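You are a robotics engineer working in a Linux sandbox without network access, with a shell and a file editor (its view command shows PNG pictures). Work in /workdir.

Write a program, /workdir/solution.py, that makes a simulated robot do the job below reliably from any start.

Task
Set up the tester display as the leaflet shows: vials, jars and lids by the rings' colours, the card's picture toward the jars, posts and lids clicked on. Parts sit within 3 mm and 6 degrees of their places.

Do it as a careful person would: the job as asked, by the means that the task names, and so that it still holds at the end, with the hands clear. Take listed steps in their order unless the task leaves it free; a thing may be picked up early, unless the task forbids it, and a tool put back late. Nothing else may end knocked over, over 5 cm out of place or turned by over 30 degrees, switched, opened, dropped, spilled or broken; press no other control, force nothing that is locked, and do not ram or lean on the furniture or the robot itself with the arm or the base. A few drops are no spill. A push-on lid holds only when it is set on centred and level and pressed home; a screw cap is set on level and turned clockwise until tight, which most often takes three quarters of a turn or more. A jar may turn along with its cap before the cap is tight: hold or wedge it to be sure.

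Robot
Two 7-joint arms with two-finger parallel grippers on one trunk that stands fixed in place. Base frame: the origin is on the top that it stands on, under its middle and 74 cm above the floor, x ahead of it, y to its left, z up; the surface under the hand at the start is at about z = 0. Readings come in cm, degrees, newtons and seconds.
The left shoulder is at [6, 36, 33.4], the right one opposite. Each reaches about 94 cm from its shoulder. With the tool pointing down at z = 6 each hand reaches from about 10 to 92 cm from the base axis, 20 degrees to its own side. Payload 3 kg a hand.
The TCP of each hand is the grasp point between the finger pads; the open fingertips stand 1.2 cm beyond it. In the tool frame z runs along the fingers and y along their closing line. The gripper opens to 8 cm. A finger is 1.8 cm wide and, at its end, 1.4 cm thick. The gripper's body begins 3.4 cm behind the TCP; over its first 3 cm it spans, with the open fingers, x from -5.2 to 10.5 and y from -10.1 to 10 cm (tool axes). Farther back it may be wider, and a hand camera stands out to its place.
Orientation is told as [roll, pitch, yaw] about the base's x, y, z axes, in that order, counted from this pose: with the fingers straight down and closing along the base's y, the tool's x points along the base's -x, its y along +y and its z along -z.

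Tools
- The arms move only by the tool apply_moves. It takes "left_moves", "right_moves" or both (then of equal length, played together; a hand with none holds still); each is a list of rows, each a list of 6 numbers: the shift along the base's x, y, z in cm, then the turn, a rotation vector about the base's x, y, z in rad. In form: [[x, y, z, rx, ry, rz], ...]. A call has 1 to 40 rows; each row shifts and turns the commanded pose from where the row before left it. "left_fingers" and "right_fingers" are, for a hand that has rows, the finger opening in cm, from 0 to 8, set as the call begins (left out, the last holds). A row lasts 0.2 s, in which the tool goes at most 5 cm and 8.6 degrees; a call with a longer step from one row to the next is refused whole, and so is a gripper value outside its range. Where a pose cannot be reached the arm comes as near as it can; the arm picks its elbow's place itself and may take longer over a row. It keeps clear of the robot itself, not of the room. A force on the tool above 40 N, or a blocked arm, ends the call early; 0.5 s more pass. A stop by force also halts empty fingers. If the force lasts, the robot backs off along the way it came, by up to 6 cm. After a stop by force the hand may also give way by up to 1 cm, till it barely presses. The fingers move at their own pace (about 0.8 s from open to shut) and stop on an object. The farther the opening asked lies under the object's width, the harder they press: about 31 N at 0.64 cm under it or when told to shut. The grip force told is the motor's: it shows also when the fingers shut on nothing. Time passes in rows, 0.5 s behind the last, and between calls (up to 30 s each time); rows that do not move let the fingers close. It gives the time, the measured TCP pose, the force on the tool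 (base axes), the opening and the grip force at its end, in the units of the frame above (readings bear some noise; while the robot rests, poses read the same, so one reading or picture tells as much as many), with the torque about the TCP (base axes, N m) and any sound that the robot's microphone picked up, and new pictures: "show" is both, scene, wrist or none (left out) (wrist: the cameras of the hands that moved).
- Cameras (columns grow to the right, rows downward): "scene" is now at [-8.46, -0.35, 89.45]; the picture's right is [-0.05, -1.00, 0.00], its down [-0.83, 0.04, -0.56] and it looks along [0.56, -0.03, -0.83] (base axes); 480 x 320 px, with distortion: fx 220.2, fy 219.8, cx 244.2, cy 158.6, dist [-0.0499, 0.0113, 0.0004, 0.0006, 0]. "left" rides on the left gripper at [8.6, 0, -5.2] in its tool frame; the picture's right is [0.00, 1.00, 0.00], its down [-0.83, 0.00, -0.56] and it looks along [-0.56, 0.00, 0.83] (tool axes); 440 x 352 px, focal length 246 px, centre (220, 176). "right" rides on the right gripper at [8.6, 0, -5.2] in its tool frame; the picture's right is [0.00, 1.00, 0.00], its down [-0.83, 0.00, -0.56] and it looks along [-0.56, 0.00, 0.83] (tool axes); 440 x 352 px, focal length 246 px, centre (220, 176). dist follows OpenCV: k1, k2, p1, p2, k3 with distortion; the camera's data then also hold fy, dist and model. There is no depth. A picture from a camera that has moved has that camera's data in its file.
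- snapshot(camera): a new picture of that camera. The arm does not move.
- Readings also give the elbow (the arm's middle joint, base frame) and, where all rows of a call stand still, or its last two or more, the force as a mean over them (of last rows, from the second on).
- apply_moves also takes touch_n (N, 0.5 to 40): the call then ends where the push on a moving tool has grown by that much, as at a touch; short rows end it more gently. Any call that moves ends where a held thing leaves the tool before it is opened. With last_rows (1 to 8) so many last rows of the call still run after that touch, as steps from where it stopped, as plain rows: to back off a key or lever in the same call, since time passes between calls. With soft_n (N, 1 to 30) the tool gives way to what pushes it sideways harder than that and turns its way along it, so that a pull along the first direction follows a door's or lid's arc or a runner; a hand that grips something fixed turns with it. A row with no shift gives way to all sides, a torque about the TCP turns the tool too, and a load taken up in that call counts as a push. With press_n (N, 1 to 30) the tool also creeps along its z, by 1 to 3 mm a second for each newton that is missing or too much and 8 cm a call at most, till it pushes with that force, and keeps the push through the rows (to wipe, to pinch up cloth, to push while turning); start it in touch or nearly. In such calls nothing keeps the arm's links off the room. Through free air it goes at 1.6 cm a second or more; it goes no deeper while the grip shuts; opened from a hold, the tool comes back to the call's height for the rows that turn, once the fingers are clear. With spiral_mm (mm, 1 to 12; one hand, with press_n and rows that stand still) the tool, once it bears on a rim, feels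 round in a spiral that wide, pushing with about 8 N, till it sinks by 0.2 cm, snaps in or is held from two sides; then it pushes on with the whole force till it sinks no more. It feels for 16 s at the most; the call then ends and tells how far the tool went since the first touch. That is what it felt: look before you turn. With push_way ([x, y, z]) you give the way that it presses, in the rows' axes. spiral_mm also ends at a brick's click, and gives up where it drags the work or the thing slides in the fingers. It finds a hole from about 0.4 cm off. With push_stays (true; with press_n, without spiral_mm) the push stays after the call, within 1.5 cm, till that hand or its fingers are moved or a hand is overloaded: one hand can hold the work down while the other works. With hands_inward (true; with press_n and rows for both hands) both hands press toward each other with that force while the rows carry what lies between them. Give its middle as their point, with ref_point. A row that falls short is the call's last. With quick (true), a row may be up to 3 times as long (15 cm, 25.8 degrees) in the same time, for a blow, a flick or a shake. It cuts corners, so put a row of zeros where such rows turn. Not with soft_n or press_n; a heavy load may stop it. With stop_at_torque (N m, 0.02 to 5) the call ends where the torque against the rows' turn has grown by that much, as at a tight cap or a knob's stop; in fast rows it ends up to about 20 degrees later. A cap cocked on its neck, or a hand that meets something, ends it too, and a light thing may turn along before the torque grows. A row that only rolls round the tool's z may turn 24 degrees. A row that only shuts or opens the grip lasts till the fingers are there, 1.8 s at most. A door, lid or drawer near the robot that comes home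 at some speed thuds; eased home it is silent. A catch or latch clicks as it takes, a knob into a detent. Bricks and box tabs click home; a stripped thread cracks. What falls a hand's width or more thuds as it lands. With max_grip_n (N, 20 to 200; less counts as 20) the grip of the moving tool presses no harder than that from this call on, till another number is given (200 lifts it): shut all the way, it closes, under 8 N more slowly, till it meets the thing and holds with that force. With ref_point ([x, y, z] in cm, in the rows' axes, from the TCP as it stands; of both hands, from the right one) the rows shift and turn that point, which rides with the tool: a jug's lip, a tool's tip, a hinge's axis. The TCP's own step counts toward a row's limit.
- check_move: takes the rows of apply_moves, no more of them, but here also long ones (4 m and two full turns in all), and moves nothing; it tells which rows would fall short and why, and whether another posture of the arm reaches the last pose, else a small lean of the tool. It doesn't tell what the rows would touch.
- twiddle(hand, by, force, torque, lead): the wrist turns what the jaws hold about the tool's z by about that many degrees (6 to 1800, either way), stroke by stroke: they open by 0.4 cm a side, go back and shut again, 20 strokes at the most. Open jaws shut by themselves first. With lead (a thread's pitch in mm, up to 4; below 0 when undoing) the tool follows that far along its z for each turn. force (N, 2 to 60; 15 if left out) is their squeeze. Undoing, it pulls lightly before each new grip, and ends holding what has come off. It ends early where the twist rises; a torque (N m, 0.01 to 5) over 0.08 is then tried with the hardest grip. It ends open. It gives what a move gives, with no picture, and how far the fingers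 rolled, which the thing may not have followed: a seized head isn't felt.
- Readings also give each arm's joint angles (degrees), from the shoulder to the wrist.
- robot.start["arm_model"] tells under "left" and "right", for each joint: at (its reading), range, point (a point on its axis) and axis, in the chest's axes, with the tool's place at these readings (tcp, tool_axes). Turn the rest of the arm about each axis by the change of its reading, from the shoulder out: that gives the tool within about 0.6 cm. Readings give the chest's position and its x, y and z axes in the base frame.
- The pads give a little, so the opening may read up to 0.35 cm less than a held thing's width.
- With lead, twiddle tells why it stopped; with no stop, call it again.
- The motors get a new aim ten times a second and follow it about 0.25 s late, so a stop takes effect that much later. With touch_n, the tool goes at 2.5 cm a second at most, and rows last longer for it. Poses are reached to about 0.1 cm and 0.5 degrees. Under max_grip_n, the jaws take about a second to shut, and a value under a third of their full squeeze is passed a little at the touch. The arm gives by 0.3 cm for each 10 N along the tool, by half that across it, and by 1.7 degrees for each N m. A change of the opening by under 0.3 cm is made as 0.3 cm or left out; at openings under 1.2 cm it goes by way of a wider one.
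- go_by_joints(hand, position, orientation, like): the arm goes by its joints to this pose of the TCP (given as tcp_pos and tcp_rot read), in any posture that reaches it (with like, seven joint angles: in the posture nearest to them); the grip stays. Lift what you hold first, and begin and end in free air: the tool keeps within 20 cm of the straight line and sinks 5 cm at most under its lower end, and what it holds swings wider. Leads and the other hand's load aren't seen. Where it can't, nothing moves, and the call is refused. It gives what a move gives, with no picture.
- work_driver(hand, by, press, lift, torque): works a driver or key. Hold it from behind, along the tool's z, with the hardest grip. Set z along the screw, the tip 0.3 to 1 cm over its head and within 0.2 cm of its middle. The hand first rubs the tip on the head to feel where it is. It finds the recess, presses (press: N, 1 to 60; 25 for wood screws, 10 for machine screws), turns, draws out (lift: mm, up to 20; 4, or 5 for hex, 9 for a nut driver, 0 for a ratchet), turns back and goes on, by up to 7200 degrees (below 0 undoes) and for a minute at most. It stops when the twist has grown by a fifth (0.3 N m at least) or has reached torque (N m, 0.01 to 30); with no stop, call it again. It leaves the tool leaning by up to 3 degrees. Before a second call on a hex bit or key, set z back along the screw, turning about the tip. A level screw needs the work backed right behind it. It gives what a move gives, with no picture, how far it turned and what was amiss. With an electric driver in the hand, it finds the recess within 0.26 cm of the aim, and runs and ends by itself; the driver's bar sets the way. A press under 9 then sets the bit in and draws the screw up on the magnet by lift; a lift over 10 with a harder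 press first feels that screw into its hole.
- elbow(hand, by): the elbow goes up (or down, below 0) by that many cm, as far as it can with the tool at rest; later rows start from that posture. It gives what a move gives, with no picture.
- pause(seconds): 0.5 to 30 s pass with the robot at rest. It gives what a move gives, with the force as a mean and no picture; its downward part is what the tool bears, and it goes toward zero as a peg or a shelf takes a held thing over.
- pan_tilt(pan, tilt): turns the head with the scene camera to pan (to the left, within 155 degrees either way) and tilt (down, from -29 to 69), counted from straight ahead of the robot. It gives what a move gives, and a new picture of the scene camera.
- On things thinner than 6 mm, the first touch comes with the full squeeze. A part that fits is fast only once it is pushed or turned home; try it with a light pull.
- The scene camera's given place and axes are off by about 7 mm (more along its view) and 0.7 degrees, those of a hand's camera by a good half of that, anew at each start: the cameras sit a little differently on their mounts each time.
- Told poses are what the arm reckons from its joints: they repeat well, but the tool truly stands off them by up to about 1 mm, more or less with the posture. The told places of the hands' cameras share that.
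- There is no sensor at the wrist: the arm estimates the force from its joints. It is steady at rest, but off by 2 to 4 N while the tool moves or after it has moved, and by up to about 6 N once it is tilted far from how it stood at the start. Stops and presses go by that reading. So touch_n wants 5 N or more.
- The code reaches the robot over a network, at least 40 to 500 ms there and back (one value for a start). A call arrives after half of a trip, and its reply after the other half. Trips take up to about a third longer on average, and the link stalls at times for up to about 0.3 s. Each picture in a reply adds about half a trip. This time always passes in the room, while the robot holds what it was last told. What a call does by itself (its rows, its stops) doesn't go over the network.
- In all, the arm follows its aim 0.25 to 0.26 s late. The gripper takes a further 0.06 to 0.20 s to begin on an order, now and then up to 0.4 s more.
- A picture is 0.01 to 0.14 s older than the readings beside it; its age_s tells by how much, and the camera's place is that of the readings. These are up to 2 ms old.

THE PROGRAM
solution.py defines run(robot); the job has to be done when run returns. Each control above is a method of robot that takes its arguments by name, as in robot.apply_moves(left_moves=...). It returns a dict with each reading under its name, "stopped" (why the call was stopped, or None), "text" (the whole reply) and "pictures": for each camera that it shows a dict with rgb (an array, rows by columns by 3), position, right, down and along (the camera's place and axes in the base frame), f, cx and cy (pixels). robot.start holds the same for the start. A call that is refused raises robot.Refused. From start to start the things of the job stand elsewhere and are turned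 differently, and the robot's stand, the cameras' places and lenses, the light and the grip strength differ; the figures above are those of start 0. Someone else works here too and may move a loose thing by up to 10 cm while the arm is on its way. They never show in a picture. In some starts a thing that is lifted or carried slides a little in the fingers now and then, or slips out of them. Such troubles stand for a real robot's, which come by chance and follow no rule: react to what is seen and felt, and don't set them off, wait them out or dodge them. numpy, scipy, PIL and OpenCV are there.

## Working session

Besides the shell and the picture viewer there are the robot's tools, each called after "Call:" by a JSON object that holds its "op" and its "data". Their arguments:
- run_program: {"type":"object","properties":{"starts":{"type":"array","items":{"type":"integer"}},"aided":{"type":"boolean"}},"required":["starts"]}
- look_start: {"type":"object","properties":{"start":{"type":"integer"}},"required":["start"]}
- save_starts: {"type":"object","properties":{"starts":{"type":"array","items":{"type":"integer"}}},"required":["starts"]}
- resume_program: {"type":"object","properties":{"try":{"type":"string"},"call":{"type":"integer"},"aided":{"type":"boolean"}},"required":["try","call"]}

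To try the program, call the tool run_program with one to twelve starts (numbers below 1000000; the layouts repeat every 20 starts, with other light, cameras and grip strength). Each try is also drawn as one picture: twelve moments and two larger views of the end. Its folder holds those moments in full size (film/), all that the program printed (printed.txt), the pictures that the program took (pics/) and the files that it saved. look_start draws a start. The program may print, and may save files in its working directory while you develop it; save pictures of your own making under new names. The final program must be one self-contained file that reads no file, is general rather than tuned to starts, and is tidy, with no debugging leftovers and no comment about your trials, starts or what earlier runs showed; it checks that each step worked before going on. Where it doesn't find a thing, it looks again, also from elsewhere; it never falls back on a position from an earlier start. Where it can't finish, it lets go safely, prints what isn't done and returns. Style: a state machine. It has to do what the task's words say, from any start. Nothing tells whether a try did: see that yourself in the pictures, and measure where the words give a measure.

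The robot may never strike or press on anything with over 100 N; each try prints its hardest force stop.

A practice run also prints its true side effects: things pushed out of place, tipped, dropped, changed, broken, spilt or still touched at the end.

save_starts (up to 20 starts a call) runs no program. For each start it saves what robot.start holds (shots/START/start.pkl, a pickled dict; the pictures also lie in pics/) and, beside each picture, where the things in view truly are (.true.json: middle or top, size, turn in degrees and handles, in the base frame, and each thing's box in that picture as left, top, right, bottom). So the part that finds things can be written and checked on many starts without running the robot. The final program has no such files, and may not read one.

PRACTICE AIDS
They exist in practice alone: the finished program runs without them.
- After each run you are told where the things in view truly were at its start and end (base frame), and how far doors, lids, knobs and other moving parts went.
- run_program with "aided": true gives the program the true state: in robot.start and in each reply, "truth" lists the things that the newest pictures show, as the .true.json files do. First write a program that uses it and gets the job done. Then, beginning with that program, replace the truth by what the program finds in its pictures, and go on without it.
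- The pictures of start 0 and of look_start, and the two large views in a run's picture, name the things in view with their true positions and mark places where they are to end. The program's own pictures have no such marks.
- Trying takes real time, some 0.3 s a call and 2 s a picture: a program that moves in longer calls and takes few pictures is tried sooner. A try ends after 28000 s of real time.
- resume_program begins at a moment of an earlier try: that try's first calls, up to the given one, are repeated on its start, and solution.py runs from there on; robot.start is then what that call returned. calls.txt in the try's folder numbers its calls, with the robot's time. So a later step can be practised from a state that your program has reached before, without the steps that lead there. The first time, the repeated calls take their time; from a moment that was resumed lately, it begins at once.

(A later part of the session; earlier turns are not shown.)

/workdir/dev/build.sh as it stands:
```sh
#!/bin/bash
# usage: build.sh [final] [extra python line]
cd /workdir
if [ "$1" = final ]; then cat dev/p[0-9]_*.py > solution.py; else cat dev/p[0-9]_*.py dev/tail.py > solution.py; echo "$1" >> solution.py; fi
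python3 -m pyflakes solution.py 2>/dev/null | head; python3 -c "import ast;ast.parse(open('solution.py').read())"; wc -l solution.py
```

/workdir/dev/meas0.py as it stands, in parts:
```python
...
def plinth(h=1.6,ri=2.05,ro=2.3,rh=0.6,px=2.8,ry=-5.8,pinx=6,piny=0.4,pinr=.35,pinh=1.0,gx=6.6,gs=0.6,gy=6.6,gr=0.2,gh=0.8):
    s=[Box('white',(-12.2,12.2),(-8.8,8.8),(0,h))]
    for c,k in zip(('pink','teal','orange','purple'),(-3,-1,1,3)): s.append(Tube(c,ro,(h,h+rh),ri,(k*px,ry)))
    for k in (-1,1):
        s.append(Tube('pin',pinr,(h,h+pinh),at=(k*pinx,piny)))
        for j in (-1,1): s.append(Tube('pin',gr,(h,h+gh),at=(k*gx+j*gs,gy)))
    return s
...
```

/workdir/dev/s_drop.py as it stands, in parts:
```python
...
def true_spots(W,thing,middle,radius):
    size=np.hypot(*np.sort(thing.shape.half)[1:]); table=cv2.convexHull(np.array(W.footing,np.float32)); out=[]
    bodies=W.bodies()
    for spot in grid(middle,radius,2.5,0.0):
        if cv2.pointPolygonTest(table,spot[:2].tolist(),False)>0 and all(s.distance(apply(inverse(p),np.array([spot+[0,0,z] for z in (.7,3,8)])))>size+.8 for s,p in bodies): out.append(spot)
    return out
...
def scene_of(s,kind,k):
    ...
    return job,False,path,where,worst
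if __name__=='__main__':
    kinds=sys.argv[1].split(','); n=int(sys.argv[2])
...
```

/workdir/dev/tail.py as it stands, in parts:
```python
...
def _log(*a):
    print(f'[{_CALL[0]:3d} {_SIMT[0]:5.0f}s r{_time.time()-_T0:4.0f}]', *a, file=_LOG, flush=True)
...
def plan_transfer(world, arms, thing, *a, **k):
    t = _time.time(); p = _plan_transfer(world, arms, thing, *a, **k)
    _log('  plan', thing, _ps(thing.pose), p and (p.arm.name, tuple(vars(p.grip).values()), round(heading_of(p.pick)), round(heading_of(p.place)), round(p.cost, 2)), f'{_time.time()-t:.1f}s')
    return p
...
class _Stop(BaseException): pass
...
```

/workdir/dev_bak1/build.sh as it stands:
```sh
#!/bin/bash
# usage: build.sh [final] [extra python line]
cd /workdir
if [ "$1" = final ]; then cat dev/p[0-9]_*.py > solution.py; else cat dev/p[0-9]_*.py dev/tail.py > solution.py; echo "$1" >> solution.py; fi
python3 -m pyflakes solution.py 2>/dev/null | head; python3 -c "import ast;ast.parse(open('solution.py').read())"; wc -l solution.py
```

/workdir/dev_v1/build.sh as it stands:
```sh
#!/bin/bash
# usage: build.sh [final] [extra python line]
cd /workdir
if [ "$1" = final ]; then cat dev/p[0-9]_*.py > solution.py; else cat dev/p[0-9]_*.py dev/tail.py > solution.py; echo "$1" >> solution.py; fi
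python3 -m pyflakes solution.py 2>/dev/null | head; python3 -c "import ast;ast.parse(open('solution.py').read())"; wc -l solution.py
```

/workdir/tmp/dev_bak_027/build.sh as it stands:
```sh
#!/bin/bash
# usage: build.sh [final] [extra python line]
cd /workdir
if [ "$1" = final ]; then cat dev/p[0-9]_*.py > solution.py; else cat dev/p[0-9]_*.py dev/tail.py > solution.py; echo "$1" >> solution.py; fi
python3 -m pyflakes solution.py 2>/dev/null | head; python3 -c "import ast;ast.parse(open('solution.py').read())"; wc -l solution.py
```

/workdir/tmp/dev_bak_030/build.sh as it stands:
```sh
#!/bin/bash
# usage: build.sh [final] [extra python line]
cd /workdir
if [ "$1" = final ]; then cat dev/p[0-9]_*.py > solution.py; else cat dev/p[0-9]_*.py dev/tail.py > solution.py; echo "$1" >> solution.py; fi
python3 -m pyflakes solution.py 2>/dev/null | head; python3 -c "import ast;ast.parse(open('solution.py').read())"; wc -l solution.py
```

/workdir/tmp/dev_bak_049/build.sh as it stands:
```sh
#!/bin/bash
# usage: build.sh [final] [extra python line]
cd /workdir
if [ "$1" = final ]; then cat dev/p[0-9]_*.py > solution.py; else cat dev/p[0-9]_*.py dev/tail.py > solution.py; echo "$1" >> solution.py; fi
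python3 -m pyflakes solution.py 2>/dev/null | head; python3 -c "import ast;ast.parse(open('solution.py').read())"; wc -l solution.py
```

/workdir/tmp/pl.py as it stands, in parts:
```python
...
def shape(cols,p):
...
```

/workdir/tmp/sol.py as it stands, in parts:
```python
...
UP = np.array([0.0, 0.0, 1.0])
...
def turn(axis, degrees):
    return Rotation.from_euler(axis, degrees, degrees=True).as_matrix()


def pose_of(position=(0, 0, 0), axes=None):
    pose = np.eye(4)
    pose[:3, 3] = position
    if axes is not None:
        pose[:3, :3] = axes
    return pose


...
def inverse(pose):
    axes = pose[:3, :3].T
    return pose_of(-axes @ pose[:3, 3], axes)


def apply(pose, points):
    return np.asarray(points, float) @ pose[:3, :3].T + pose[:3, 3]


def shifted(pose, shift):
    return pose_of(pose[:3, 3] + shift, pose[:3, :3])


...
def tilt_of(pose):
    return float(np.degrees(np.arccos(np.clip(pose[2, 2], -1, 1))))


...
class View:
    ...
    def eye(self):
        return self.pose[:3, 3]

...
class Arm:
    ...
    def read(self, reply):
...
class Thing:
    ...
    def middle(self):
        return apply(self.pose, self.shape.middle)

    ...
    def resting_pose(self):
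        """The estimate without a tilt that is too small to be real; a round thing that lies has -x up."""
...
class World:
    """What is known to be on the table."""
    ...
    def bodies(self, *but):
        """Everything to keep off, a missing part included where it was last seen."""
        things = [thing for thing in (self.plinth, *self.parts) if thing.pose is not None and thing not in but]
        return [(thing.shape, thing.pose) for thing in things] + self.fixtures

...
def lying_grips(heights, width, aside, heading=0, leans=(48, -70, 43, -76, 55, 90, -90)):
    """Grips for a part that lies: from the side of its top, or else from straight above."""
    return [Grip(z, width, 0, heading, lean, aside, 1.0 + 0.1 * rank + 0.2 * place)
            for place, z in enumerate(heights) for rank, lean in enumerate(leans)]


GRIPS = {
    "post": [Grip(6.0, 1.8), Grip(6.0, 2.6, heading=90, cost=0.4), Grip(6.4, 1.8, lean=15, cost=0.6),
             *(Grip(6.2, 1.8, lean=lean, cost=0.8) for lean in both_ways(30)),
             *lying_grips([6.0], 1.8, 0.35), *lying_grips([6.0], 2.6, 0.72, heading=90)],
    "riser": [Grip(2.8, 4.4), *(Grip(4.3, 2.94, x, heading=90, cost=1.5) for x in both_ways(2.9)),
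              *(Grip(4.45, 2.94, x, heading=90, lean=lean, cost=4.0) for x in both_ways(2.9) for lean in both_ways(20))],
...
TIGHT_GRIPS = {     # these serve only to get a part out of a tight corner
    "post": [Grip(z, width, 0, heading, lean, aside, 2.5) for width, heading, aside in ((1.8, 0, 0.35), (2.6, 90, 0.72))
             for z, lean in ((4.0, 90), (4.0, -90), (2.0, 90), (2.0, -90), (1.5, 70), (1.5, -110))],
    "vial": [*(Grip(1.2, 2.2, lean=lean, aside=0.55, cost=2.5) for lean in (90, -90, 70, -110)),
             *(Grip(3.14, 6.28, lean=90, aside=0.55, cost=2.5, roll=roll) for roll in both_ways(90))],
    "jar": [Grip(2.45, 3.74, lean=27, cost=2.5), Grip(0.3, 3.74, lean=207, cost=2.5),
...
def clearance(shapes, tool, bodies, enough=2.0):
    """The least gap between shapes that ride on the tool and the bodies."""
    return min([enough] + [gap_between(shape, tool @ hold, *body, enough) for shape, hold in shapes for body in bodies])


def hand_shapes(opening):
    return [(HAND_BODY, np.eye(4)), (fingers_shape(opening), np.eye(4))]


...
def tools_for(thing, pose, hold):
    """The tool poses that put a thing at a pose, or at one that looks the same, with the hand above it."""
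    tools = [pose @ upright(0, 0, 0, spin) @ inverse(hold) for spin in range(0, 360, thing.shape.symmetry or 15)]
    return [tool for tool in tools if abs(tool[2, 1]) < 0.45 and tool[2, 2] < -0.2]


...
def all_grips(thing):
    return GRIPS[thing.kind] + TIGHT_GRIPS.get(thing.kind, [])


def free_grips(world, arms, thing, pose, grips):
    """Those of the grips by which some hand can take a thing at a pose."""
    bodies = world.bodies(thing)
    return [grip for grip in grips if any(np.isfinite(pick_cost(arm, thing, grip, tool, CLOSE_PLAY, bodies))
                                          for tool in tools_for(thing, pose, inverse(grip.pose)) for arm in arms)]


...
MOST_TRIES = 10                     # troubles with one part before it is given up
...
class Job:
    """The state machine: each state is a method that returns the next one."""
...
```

```bash
cd /workdir/dev && cat > /workdir/tmp/extra143.py <<'EOF'
_cc = Job.calibrate_cameras
def _cc2(self):
    nxt = _cc(self)
    a, b = self.world.parts[:2]
    a.pose = self.world.plinth.pose @ a.seat; a.placed = a.clicked = True; a.score = 1.0
    b.dropped, b.tries = True, 1
    return nxt
_cc2.__name__ = 'calibrate_cameras'; Job.calibrate_cameras = _cc2
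_STOP = lambda job, name: name == 'choose_part' and job.world.parts[2].placed
EOF
./build.sh "$(cat /workdir/tmp/extra143.py)"; cat /workdir/tmp/drop_new.log; wc -l /workdir/tmp/drop_new.txt; grep False /workdir/tmp/drop_new.txt
```

```text
2405 solution.py
80 /workdir/tmp/drop_new.txt
((1, 'post', 0), False, [], ([36.4, -12.9, 0.9], 90, 0.0), 0.3747047400000003)
((18, 'post', 0), False, [('other', 0), ('other', 0)], ([11.8, 18.5, 0.9], 90, 0.0), 10.153417027000003)
((3, 'vial', 0), False, [], ([53.1, -14.4, 2.5], 90, 1.4), 1.2803855600000134)
((11, 'vial', 0), False, [], ([51.5, -20.4, 1.1], 90, 0.0), 0.5446030300000189)
((12, 'vial', 0), False, [], ([47.2, -7.5, 2.5], 90, 1.4), 1.132554540000001)
((19, 'vial', 0), False, [], ([59.7, -18.9, 2.5], 90, 1.4), 1.2668742899999756)
((3, 'jar', 0), False, [('self', 90)], ([57.8, 7.2, 1.9], 90, 0.0), 20.415165054)
((5, 'jar', 0), False, [], ([54.8, 26.7, 1.9], 90, 0.0), 14.919008286000008)
((8, 'jar', 0), False, [], ([59.7, 16.2, 1.9], 90, 0.0), 14.860756465999998)
((9, 'jar', 0), False, [('other', 0), ('other', 0)], ([52.3, 36.6, 1.9], 90, 0.0), 30.841016231000026)
((10, 'jar', 0), False, [], ([62.3, 10.1, 3.0], 0, 1.4), 2.2561178700000255)
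((11, 'jar', 0), False, [('other', 0)], ([49.7, 27.0, 1.9], 90, 0.0), 14.41534646599996)
((12, 'jar', 0), False, [], ([66.7, 11.5, 1.9], 90, 0.0), 16.628840914999955)
((18, 'jar', 0), False, [], ([35.7, 38.4, 1.9], 90, 0.0), 19.76894603400001)
((19, 'jar', 0), False, [('other', 0)], ([54.6, 10.5, 1.9], 90, 0.0), 23.739231613000015)
((14, 'lid', 0), False, [], ([46.7, 9.2, 2.1], 0, 1.4), 2.3019020289999617)
((17, 'lid', 0), False, [], ([48.9, 20.2, 0.7], 180, 0.0), 1.564355589999991)
```

Call:
{"op": "resume_program", "data": {"try": "055_start143", "call": 197}}

```text
start 143: the program ran to its end; ended at 692 s after 110 calls; force stops 0; side effects: none; picture: runs/058_start143/film.png
truly, at the start (base frame, cm): display plinth middle [54.0, -6.2, 1.3], turned 177.0 degrees; display riser middle [49.1, -42.2, 2.6], turned 21.0 degrees; header card middle [35.8, -35.0, 4.8], turned 89.0 degrees; pink serum vial middle [65.7, -32.9, 3.2], turned 168.0 degrees; pink cream jar middle [58.8, 13.0, 2.2], turned 125.0 degrees; teal serum vial middle [67.4, -48.5, 3.2], turned 119.0 degrees; teal cream jar middle [67.2, 25.3, 1.6], turned -176.0 degrees; orange serum vial middle [54.2, -29.6, 3.8], turned 10.0 degrees; orange cream jar middle [51.4, 13.3, 2.2], turned -147.0 degrees; purple serum vial middle [66.1, -42.4, 3.2], turned -77.0 degrees; purple cream jar middle [52.0, 22.7, 2.2], turned 90.0 degrees; card post middle [41.0, 30.5, 4.6], turned 90.0 degrees; card post middle [52.0, 30.5, 4.6], turned 90.0 degrees; pink jar lid middle [38.0, 22.7, 1.3], turned 90.0 degrees; teal jar lid middle [38.0, 15.5, 1.3], turned 90.0 degrees; orange jar lid middle [45.0, 22.7, 1.3], turned 90.0 degrees
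truly, at the end (base frame, cm): display plinth middle [54.0, -6.2, 1.3], turned 177.0 degrees; display riser middle [54.0, -7.6, 3.4], turned -3.0 degrees; header card middle [35.8, -35.1, 4.8], turned 89.0 degrees; pink serum vial middle [65.7, -32.9, 3.2], turned 168.0 degrees; pink cream jar middle [58.8, 13.0, 2.2], turned 125.0 degrees; teal serum vial middle [67.4, -48.5, 3.2], turned 119.0 degrees; teal cream jar middle [67.2, 25.3, 1.6], turned -176.0 degrees; orange serum vial middle [54.2, -29.6, 3.8], turned 10.0 degrees; orange cream jar middle [51.4, 13.3, 2.2], turned -147.0 degrees; purple serum vial middle [66.1, -42.4, 3.2], turned -77.0 degrees; purple cream jar middle [52.0, 22.7, 2.2], turned 90.0 degrees; card post middle [46.6, -12.9, 5.4], turned 177.0 degrees; card post middle [60.6, -13.7, 5.4], turned 177.0 degrees; pink jar lid middle [38.0, 22.7, 1.3], turned 90.0 degrees; teal jar lid middle [38.0, 15.5, 1.3], turned 90.0 degrees; orange jar lid middle [45.0, 22.7, 1.3], turned 90.0 degrees
post: set
riser: set
stopped early
calls 110 pics 27 sim 692s real 606s
```

```bash
cd /workdir && grep -E "==|detour|TROUBLE|STOP|HEARD" runs/058_start143/log.txt | cut -c1-170 | head -60; grep -E "  plan post" runs/058_start143/log.txt | grep -v None | cut -c1-190 | sed -n '1,4p;$p'; cd dev; python3 - <<'EOF'
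from s_drop import *
W,arms,b,z=scene_of(12,'jar',0)
for dz in (0,0.6):
    pose=shifted(b.resting_pose(),dz*UP)
    print(dz,[(g.z,g.lean) for g in free_grips(W,arms,b,pose,all_grips(b))])
    for g in GRIPS['jar'][6:8]:
        for tool in tools_for(b,pose,inverse(g.pose)):
            if abs(tool[2,1])<.05: print('   ',g.lean,'lowest',[round(apply(tool,s.skin)[:,2].min(),2) for s,_ in hand_shapes(4.4)])
EOF
```

```text
[  0     0s r 330] == survey_table None 
[  3   452s r 334] == calibrate_cameras None 
[ 35   513s r 389] == find_parts None 
[ 59   613s r 525] == choose_part None 
[ 59   613s r 525] == approach post 
[ 66   625s r 534] == grasp post 
[ 69   631s r 538] == carry post 
[ 71   633s r 541] == align post 
[ 74   636s r 546] == insert post 
[ 77   639s r 551]     apply r 7 {'touch_n': 7.0} [46.79, -12.91, 7.62] [-0.4, 0.1, -3.1] F [0.5, 0.1, 0.0] g 1.79 27.9 J [29, 16, 0, 143, -1, 21, 34] ez 61.39 STOP stopp
[ 77   639s r 551] == press post h0.13 off [0.02 0.01]
[ 80   645s r 559]     apply r 6 {'press_n': 22, 'push_way': [0, 0, -1]} [46.81, -12.93, 7.45] [-0.2, -0.2, -3.1] F [-5.3, -5.0, 23.2] g 1.79 28.4 J [29, 17, 0, 143, -1, 
[ 81   646s r 561] == release post h-0.04 off [0.04 0.02]
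[ 83   649s r 563] == verify post h-0.05 off [0.02 0.01]
[ 84   649s r 564] == choose_part post 
[ 84   649s r 564] == size_up riser 
[ 88   656s r 568] == approach riser 
[ 94   664s r 575] == grasp riser 
[ 97   670s r 581] == carry riser 
[ 99   675s r 585] == align riser 
[104   685s r 600] == insert riser 
[107   690s r 604]     apply r 7 {'touch_n': 7.0} [54.05, -7.55, 4.25] [-0.1, -0.3, -2.9] F [0.3, -0.4, -0.8] g 4.37 28.3 J [18, 32, 12, 124, -15, 26, 44] ez 56.1 STOP st
[107   690s r 604] == release riser h0.05 off [0.1  0.06]
[109   692s r 606] == verify riser h0.04 off [0.09 0.06]
[110   692s r 606] == choose_part riser 
[ 59   613s r 525]   plan post (45.81,-9.25,1.15) y-7.5 t0.4 ('right', (6.0, 1.8, 0.0, 0.0, 0.0, 0.0, 0.0, 0.0), -8, -3, np.float64(0.6)) 0.0s
[ 59   613s r 525]   plan post (45.81,-9.25,1.15) y-7.5 t0.4 ('right', (6.0, 1.8, 0.0, 0.0, 0.0, 0.0, 0.0, 0.0), -8, -3, np.float64(0.6)) 0.0s
[ 64   623s r 532]   plan post (45.94,-9.60,1.46) y-8.8 t0.0 ('right', (6.0, 1.8, 0.0, 0.0, 0.0, 0.0, 0.0, 0.0), -9, -3, np.float64(0.6)) 0.0s
[ 64   623s r 532]   plan post (45.94,-9.60,1.46) y-8.8 t0.0 ('right', (6.0, 1.8, 0.0, 0.0, 0.0, 0.0, 0.0, 0.0), -9, -3, np.float64(0.6)) 0.0s
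0 [(1.4, 90), (1.4, -90), (1.4, -120), (1.2, 60), (1.2, -70)]
    -60 lowest [np.float64(0.55), np.float64(1.02)]
    33 lowest [np.float64(0.39), np.float64(1.1)]
0.6 [(2.6, -60), (1.4, 90), (1.4, -90), (1.4, 120), (1.4, -120), (1.2, 60), (1.2, -70)]
    -60 lowest [np.float64(1.15), np.float64(1.62)]
    33 lowest [np.float64(0.99), np.float64(1.7)]
```

View /workdir/runs/058_start143/film.png

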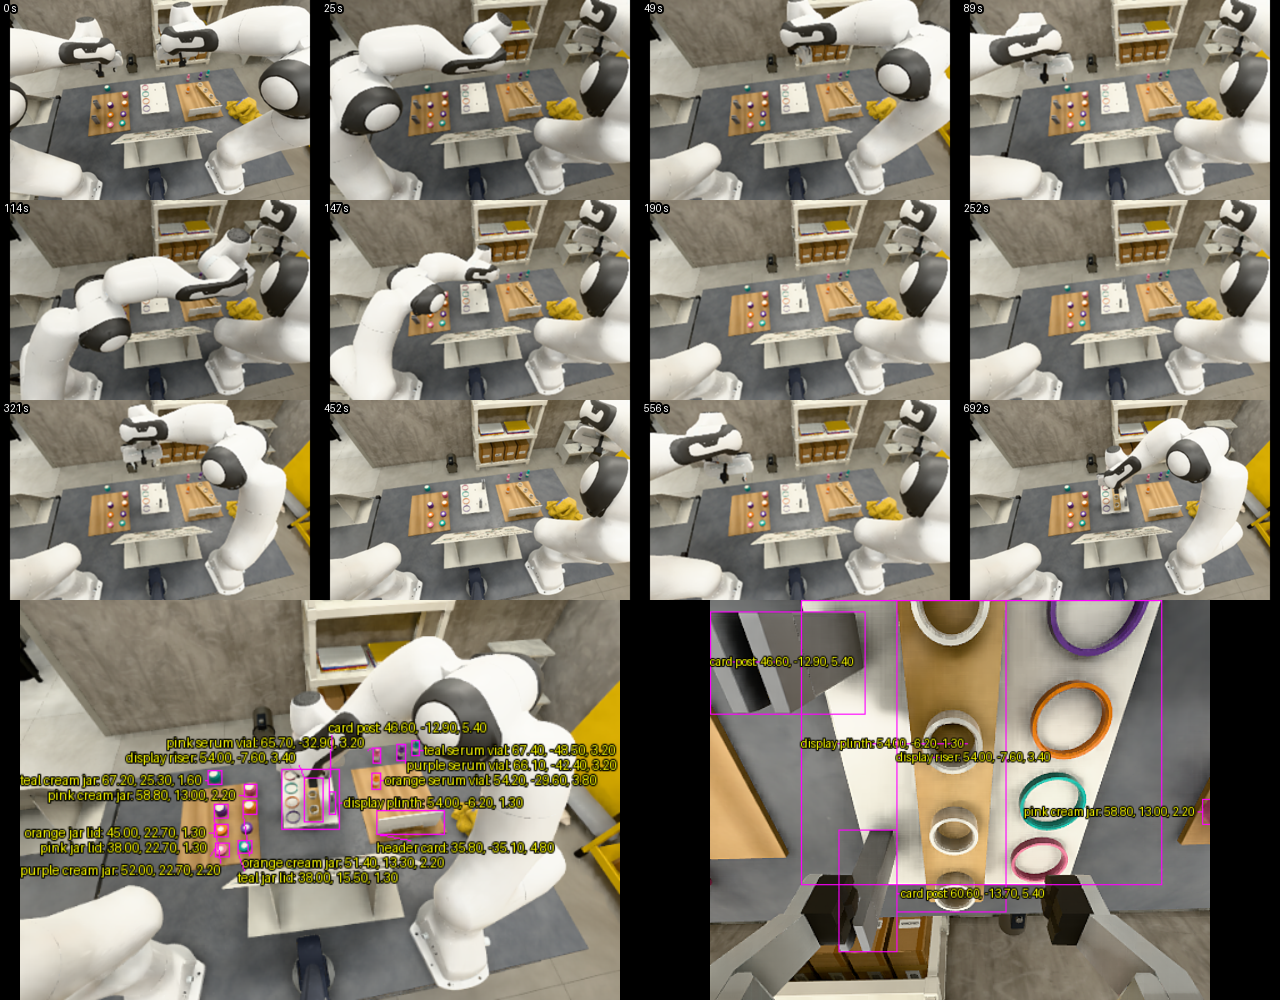

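```bash
cd /workdir/dev && cat > /workdir/tmp/plant.py <<'EOF'
_PLANT = {'todo': None, 'held': []}
def _as_built(job, kind):
    from copy import copy
    order = ('post', 'riser', 'card', 'vial', 'jar', 'lid')
    W = World(job.world.fixtures); W.plinth.pose = job.world.plinth.pose; m = {job.world.plinth: W.plinth}
    for p in job.world.parts:
        q = copy(p); q.base = m[p.base]; m[p] = q; W.parts.append(q)
        if order.index(p.kind) < order.index(kind): q.pose = q.base.pose @ q.seat; q.placed = True
    return W, m
def _target(job, part, want, rng):
    world = job.world
    if want == 'post143':
        R = turn('z', -186.3) @ turn('y', 90)
        return world.plinth.pose @ pose_of(np.array([2.16, 4.62, 2.7]) - R @ part.shape.middle, R)
    W, m = _as_built(job, part.kind); q = m[part]
    for _ in range(1500):
        xy = rng.uniform((-20, 2), (20, 20))
        if abs(xy[0]) < 15.5 and xy[1] < 11: continue
        R = turn('z', rng.uniform(0, 360)) @ turn('y', 90 * (part.kind == 'vial'))
        low = ((part.shape.skin - part.shape.middle) @ R.T)[:, 2].min()
        pose = world.plinth.pose @ pose_of(np.array([*xy, -low]) - R @ part.shape.middle, R)
        one = [(part.shape, np.eye(4))]
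        if min(clearance(one, pose, W.bodies(q)), clearance(one, pose, world.bodies(part))) < 1.5: continue
        if any(np.linalg.norm(o.middle - apply(pose, part.shape.middle)) < 7 for o in world.parts if o is not part and o.pose is not None): continue
        if free_grips(W, job.arms, q, pose, GRIPS[part.kind]): continue
        tight = free_grips(W, job.arms, q, pose, TIGHT_GRIPS[part.kind])
        if not tight or not all(want(g) for g in tight): continue
        if plan_transfer(world, job.arms, part, part.resting_pose(), pose):
            _log('PLANT', part, xy, [(g.z, g.lean, g.roll) for g in tight]); return pose
_cp = Job.choose_part
def _cp2(self):
    P = _PLANT
    if P['todo'] is None: P['todo'] = list(_WANTS); P['rng'] = np.random.default_rng(int(self.world.plinth.pose[0, 3] * 10))
    if P.get('now'):
        part = P.pop('now'); part.tries = MOST_TRIES; P['held'].append(part); print('planted', part, part.middle.round(1))
    while P['todo']:
        kind, want = P['todo'].pop(0)
        parts = [p for p in self.world.parts if p.kind == kind and p not in P['held'] and p.score and tilt_of(p.pose) < 10]
        for part in (parts[1:] if want == 'post143' else parts[:2]):
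            pose = _target(self, part, want, P['rng'])
            if pose is not None:
                self.part, self.stopover, P['now'] = part, pose, part
                return self.approach
        print('no plant for', kind)
    due = [p for p in self.world.parts if not p.placed]
    for part in list(P['held']):
        if due and part.kind == due[0].kind and not (part.kind == 'post' and not self.world.parts[0].placed):
            P['held'].remove(part); part.tries, part.dropped, part.score, part.shunned = 1, True, 0.0, ()
            P.setdefault('out', []).append(part)
    if not P['held'] and all(p.placed for p in P.get('out', [])): raise _Stop()
    return _cp(self)
_cp2.__name__ = 'choose_part'; Job.choose_part = _cp2
EOF
./build.sh "$(cat /workdir/tmp/plant.py; echo "_WANTS = [('post', 'post143')]")"
python3 - <<'EOF'
s=open('s_drop.py').read()
s=s.replace("out.append(spot)","out.append(spot+[0,0,0.6*(abs(spot[1]-W.plinth.pose[1,3])>17 and spot[0]<65)])")
s=s.replace("if __name__=='__main__':","if os.environ.get('MORE'): GRIPS['jar']+=lying_grips([2.6],3.74,0.6,leans=(-62,35))\nif __name__=='__main__':")
open('s_drop.py','w').write(s)
EOF
(timeout 3000 python3 s_drop.py jar 2 jarA > /workdir/tmp/drop_new.log 2>&1; MORE=1 timeout 3000 python3 s_drop.py jar 2 jarB >> /workdir/tmp/drop_new.log 2>&1 ) > /dev/null 2>&1 &
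```

```text
2449 solution.py
```

Call:
{"op": "run_program", "data": {"starts": [143]}}

```text
start 143: the program ran to its end; ended at 549 s after 223 calls; force stops 0; side effects: none; picture: runs/059_start143/film.png
truly, at the start (base frame, cm): display plinth middle [54.0, -6.2, 1.3], turned 177.0 degrees; display riser middle [49.1, -42.2, 2.6], turned 21.0 degrees; header card middle [35.8, -35.0, 4.8], turned 89.0 degrees; pink serum vial middle [65.7, -32.9, 3.2], turned 168.0 degrees; pink cream jar middle [58.8, 13.0, 2.2], turned 125.0 degrees; teal serum vial middle [67.4, -48.5, 3.2], turned 119.0 degrees; teal cream jar middle [67.2, 25.3, 1.6], turned -176.0 degrees; orange serum vial middle [54.2, -29.6, 3.8], turned 10.0 degrees; orange cream jar middle [51.4, 13.3, 2.2], turned -147.0 degrees; purple serum vial middle [66.1, -42.4, 3.2], turned -77.0 degrees; purple cream jar middle [52.0, 22.7, 2.2], turned 90.0 degrees; card post middle [41.0, 30.5, 4.6], turned 90.0 degrees; card post middle [52.0, 30.5, 4.6], turned 90.0 degrees; pink jar lid middle [38.0, 22.7, 1.3], turned 90.0 degrees; teal jar lid middle [38.0, 15.5, 1.3], turned 90.0 degrees; orange jar lid middle [45.0, 22.7, 1.3], turned 90.0 degrees
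truly, at the end (base frame, cm): display plinth middle [54.1, -6.2, 1.3], turned 177.0 degrees; display riser middle [49.1, -42.2, 2.6], turned 21.0 degrees; header card middle [35.8, -35.0, 4.8], turned 89.0 degrees; pink cream jar middle [58.8, 13.0, 2.2], turned 125.0 degrees; teal serum vial middle [67.4, -48.5, 3.2], turned 119.0 degrees; teal cream jar middle [67.2, 25.3, 1.6], turned -176.0 degrees; orange serum vial middle [54.2, -29.6, 3.8], turned 10.0 degrees; orange cream jar middle [51.4, 13.3, 2.2], turned -147.0 degrees; purple serum vial middle [66.1, -42.4, 3.2], turned -77.0 degrees; purple cream jar middle [52.0, 22.7, 2.2], turned 90.0 degrees; card post middle [46.7, -13.0, 5.4], turned -3.0 degrees; pink jar lid middle [38.0, 22.7, 1.3], turned 90.0 degrees; teal jar lid middle [38.0, 15.5, 1.3], turned 90.0 degrees; orange jar lid middle [45.0, 22.7, 1.3], turned 90.0 degrees; purple jar lid middle [44.3, 14.7, 1.3], turned 8.0 degrees; display board middle [47.6, -35.2, 1.1], turned 89.0 degrees
planted post [ 51.7 -10.8   2.7]
post: set
grasp (post): the right hand was stopped: stopped in row 4 (right hand): the held thing left the tool; the commanded pose is now the measured one
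post: set
stopped early
calls 223 pics 47 sim 549s real 728s
```

```bash
cd /workdir && grep -E "==|detour|TROUBLE|HEARD|find .* post" runs/059_start143/log.txt | cut -c1-150 | sed -n '4,90p'; grep -E "  plan post" runs/059_start143/log.txt | grep -v None | awk '{k=$1 $2; if (k!=p) print; p=k}' | cut -c1-190 | tail -22; for t in jarA jarB; do wc -l tmp/drop_$t.txt; grep False tmp/drop_$t.txt; done
```

```text
[ 43    82s r  62]   find 11 post q0.97 v1.00 (40.92,30.47,-0.06) y90.4 t0.5
[ 43    82s r  63]   find 11 post q0.96 v1.00 (52.10,30.44,0.09) y90.5 t0.5
[ 61   122s r  98] == approach post 
[ 67   131s r 104] == grasp post 
[ 70   136s r 108] == carry post 
[ 77   159s r 137] == choose_part post 
[ 77   159s r 137] == approach post 
[ 84   173s r 145] == grasp post 
[ 87   179s r 150] == carry post 
[ 89   184s r 155] == align post 
[ 94   188s r 161] == insert post 
[ 97   192s r 165] == press post h0.09 off [-0.01 -0.01]
[100   198s r 174]     apply r 6 {'press_n': 22, 'push_way': [0, 0, -1]} [60.88, -13.64, 7.41] [0.1, 0.1, 177.5] F [-7.8, -2.1, 21.0] g 1.79 28.3 J [1
[101   199s r 176] == release post h-0.08 off [0.04 0.02]
[103   202s r 178] == verify post h-0.08 off [0.03 0.02]
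[104   202s r 179] == choose_part post 
[104   202s r 179] == find_parts post 
[108   210s r 200]   find 24 post q0.78 v1.00 (47.89,-10.35,2.66) y-166.0 t90.5
[108   210s r 213]   find 24 post q0.79 v1.00 (47.89,-10.35,2.65) y-160.6 t90.6
[114   246s r 252]   find 26 post q0.00 v0.00 
[119   268s r 287]   find 27 post q0.00 v0.00 
[123   289s r 319]   find 28 post q0.72 v1.00 (38.20,-32.75,0.09) y91.4 t4.6
[127   308s r 350]   find 29 post q0.99 v0.55 (47.99,-10.13,2.53) y65.4 t89.6
[127   308s r 350] == choose_part post 
[127   308s r 350] == size_up post 
[132   328s r 375]   find 30 post q0.90 v1.00 (47.73,-10.43,2.73) y-97.4 t90.0
[132   328s r 375] == approach post 
[132   328s r 375] == find_stopover post 
[137   338s r 387]   detour post 11 spots (64.59,5.53,1.31) y-38.6 t90.0 1.5s
[137   338s r 387] == approach post 
[143   346s r 411]   find 33 post q0.78 v1.00 (47.88,-10.36,2.54) y-6.7 t88.2
[143   346s r 411] == grasp post 
[146   365s r 429] !! TROUBLE grasp post the right hand was stopped: stopped in row 4 (right hand): the held thing left the tool; the commanded pose i
[146   365s r 429] == recover post h4.19 off [1.05 2.66]
[149   371s r 435] == choose_part post 
[149   371s r 435] == find_parts post 
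[152   375s r 441]   find 34 post q0.98 v1.00 (48.11,-10.53,2.63) y160.8 t90.4
[152   375s r 441] == choose_part post 
[152   375s r 441] == size_up post 
[156   381s r 449]   find 35 post q0.99 v1.00 (48.11,-10.60,2.66) y77.2 t89.9
[156   381s r 449] == approach post 
[156   381s r 449] == find_stopover post 
[160   386s r 460]   find 36 post q0.63 v1.00 (48.10,-10.29,2.48) y82.0 t90.2
[160   386s r 464]   detour post 20 spots (32.84,6.92,1.32) y82.0 t90.0 2.9s
[160   386s r 464] == approach post 
[164   399s r 486]   find 37 post q0.78 v1.00 (48.05,-10.61,2.75) y104.5 t90.1
[166   411s r 497] == grasp post 
[169   416s r 504] == carry post 
[175   428s r 529] == choose_part post 
[175   428s r 529] == size_up post 
[179   435s r 538]   find 39 post q0.93 v1.00 (32.86,6.84,1.28) y-111.4 t90.1
[179   435s r 538] == approach post 
[179   435s r 538] == find_stopover post 
[184   445s r 552]   find 40 post q0.80 v1.00 (32.66,6.82,1.24) y-122.7 t90.8
[184   445s r 554]   detour post 34 spots (35.91,-6.08,0.00) y120.0 t0.0 1.4s
[184   445s r 554] == approach post 
[188   460s r 579]   find 41 post q0.78 v1.00 (32.78,6.89,1.41) y-89.7 t89.9
[190   471s r 603]   find 42 post q0.00 v0.00 
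[190   471s r 603] == grasp post 
[193   490s r 622] == carry post 
[199   506s r 655] == choose_part post 
[199   506s r 655] == approach post 
[206   518s r 676]   find 44 post q0.63 v1.00 (36.00,-6.03,-0.10) y119.9 t0.6
[206   518s r 676] == grasp post 
[209   531s r 690] == carry post 
[211   534s r 697] == align post 
[214   537s r 704] == insert post 
[217   541s r 712] == press post h0.16 off [-0.01  0.01]
[219   545s r 721]     apply r 6 {'press_n': 17, 'push_way': [0, 0, -1]} [46.79, -12.93, 7.33] [0.0, 0.3, 177.4] F [-5.1, -0.7, 16.0] g 1.79 27.9 J [3
[220   546s r 724] == release post h0.04 off [-0.02  0.02]
[222   549s r 727] == verify post h-0.08 off [-0.04  0.05]
[ 61   122s r  98]   plan post (51.88,30.30,0.61) y90.2 t0.3 ('left', (6.0, 1.8, 0, 0, -70, 0.35, 1.1, 0.0), 90, 171, np.float64(3.86)) 0.1s
[ 65   129s r 102]   plan post (51.95,30.35,0.51) y90.1 t0.4 ('left', (6.0, 1.8, 0, 0, -70, 0.35, 1.1, 0.0), 90, 171, np.float64(3.86)) 0.1s
[ 77   159s r 137]   plan post (40.92,30.47,-0.06) y90.4 t0.5 ('right', (6.0, 1.8, 0.0, 0.0, 0.0, 0.0, 0.0, 0.0), 90, 177, np.float64(1.11)) 0.0s
[ 82   171s r 144]   plan post (40.99,30.42,0.44) y90.6 t0.3 ('right', (6.0, 1.8, 0.0, 0.0, 0.0, 0.0, 0.0, 0.0), 91, 177, np.float64(1.1)) 0.0s
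[137   338s r 385]   plan post (47.79,-10.37,2.79) y-99.4 t90.0 ('left', (6.0, 1.8, 0.0, 0.0, 0.0, 0.0, 0.0, 0.0), 0, -3, np.float64(0.82)) 0.0s
[141   344s r 394]   plan post (47.80,-10.37,2.75) y-77.9 t89.8 ('right', (6.0, 1.8, 0, 0, 90, 0.35, 1.5, 0.0), -9, 51, np.float64(3.27)) 0.1s
[160   386s r 461]   plan post (48.11,-10.61,2.69) y92.4 t90.2 ('right', (6.0, 1.8, 0.0, 0.0, 0.0, 0.0, 0.0, 0.0), 180, -3, np.float64(1.03)) 0.0s
[164   399s r 486]   plan post (48.09,-10.61,2.70) y96.9 t90.2 ('right', (6.0, 1.8, 0, 0, 90, 0.35, 1.5, 0.0), -8, -8, np.float64(3.81)) 0.1s
[184   445s r 552]   plan post (32.79,6.78,1.38) y-109.8 t90.1 ('left', (6.0, 1.8, 0.0, 0.0, 0.0, 0.0, 0.0, 0.0), 0, -3, np.float64(0.88)) 0.0s
[188   460s r 579]   plan post (32.78,6.85,1.37) y-97.2 t90.0 ('left', (6.0, 1.8, 0, 0, -70, 0.35, 1.1, 0.0), 172, -60, np.float64(3.15)) 0.0s
[199   506s r 655]   plan post (35.91,-6.08,0.00) y120.0 t0.0 ('right', (6.0, 1.8, 0.0, 0.0, 0.0, 0.0, 0.0, 0.0), 120, 177, np.float64(0.78)) 0.0s
[204   516s r 666]   plan post (36.08,-6.23,0.05) y120.0 t0.3 ('right', (6.0, 1.8, 0.0, 0.0, 0.0, 0.0, 0.0, 0.0), 120, 177, np.float64(0.78)) 0.0s
40 tmp/drop_jarA.txt
((10, 'jar', 0), False, [], ([62.3, 10.1, 3.0], 0, 1.4), 2.2584064090000027)
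((0, 'jar', 1), False, [], ([58.2, 14.2, 1.9], 90, 0.0), 0.4953801500000168)
((13, 'jar', 1), False, [], ([54.5, 12.9, 1.9], 90, 0.0), 0.4729966900000022)
((17, 'jar', 1), False, [], ([53.6, 14.2, 3.0], 0, 1.4), 2.380843189000018)
40 tmp/drop_jarB.txt
((10, 'jar', 0), False, [], ([62.3, 10.1, 3.0], 0, 1.4), 2.8500049889999985)
((0, 'jar', 1), False, [], ([58.2, 14.2, 1.9], 90, 0.0), 0.5238444299999969)
((17, 'jar', 1), False, [], ([53.6, 14.2, 3.0], 0, 1.4), 3.1154803400000333)
```

View /workdir/runs/059_start143/film.png

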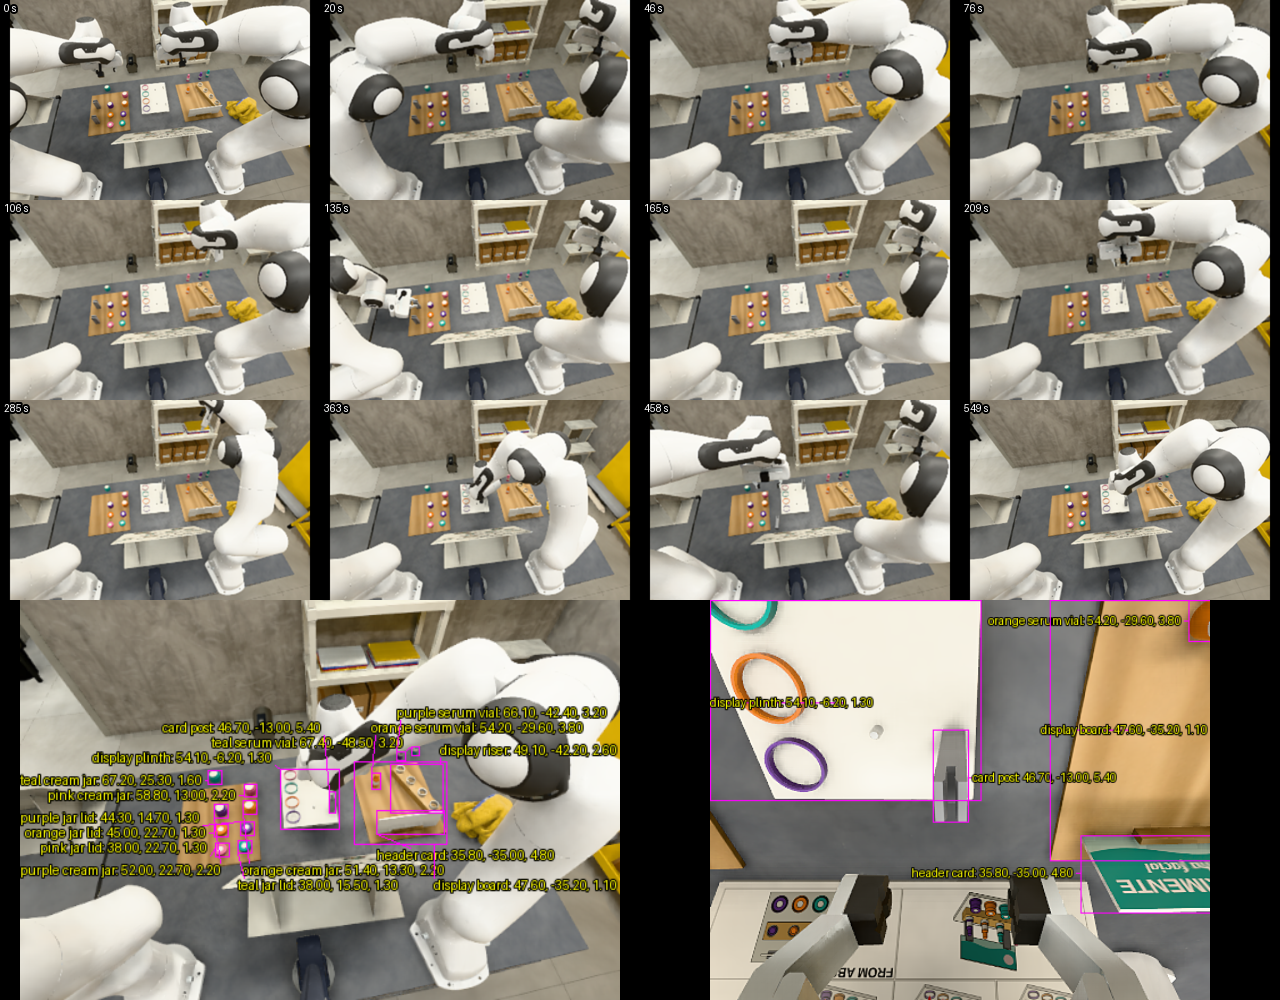

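```bash
cd /workdir/dev && ./build.sh "$(cat /workdir/tmp/plant.py; echo "_WANTS = [('vial', lambda g: g.roll != 0), ('vial', lambda g: g.roll == 0), ('jar', lambda g: True), ('lid', lambda g: True)]")"
```

```text
2449 solution.py
```

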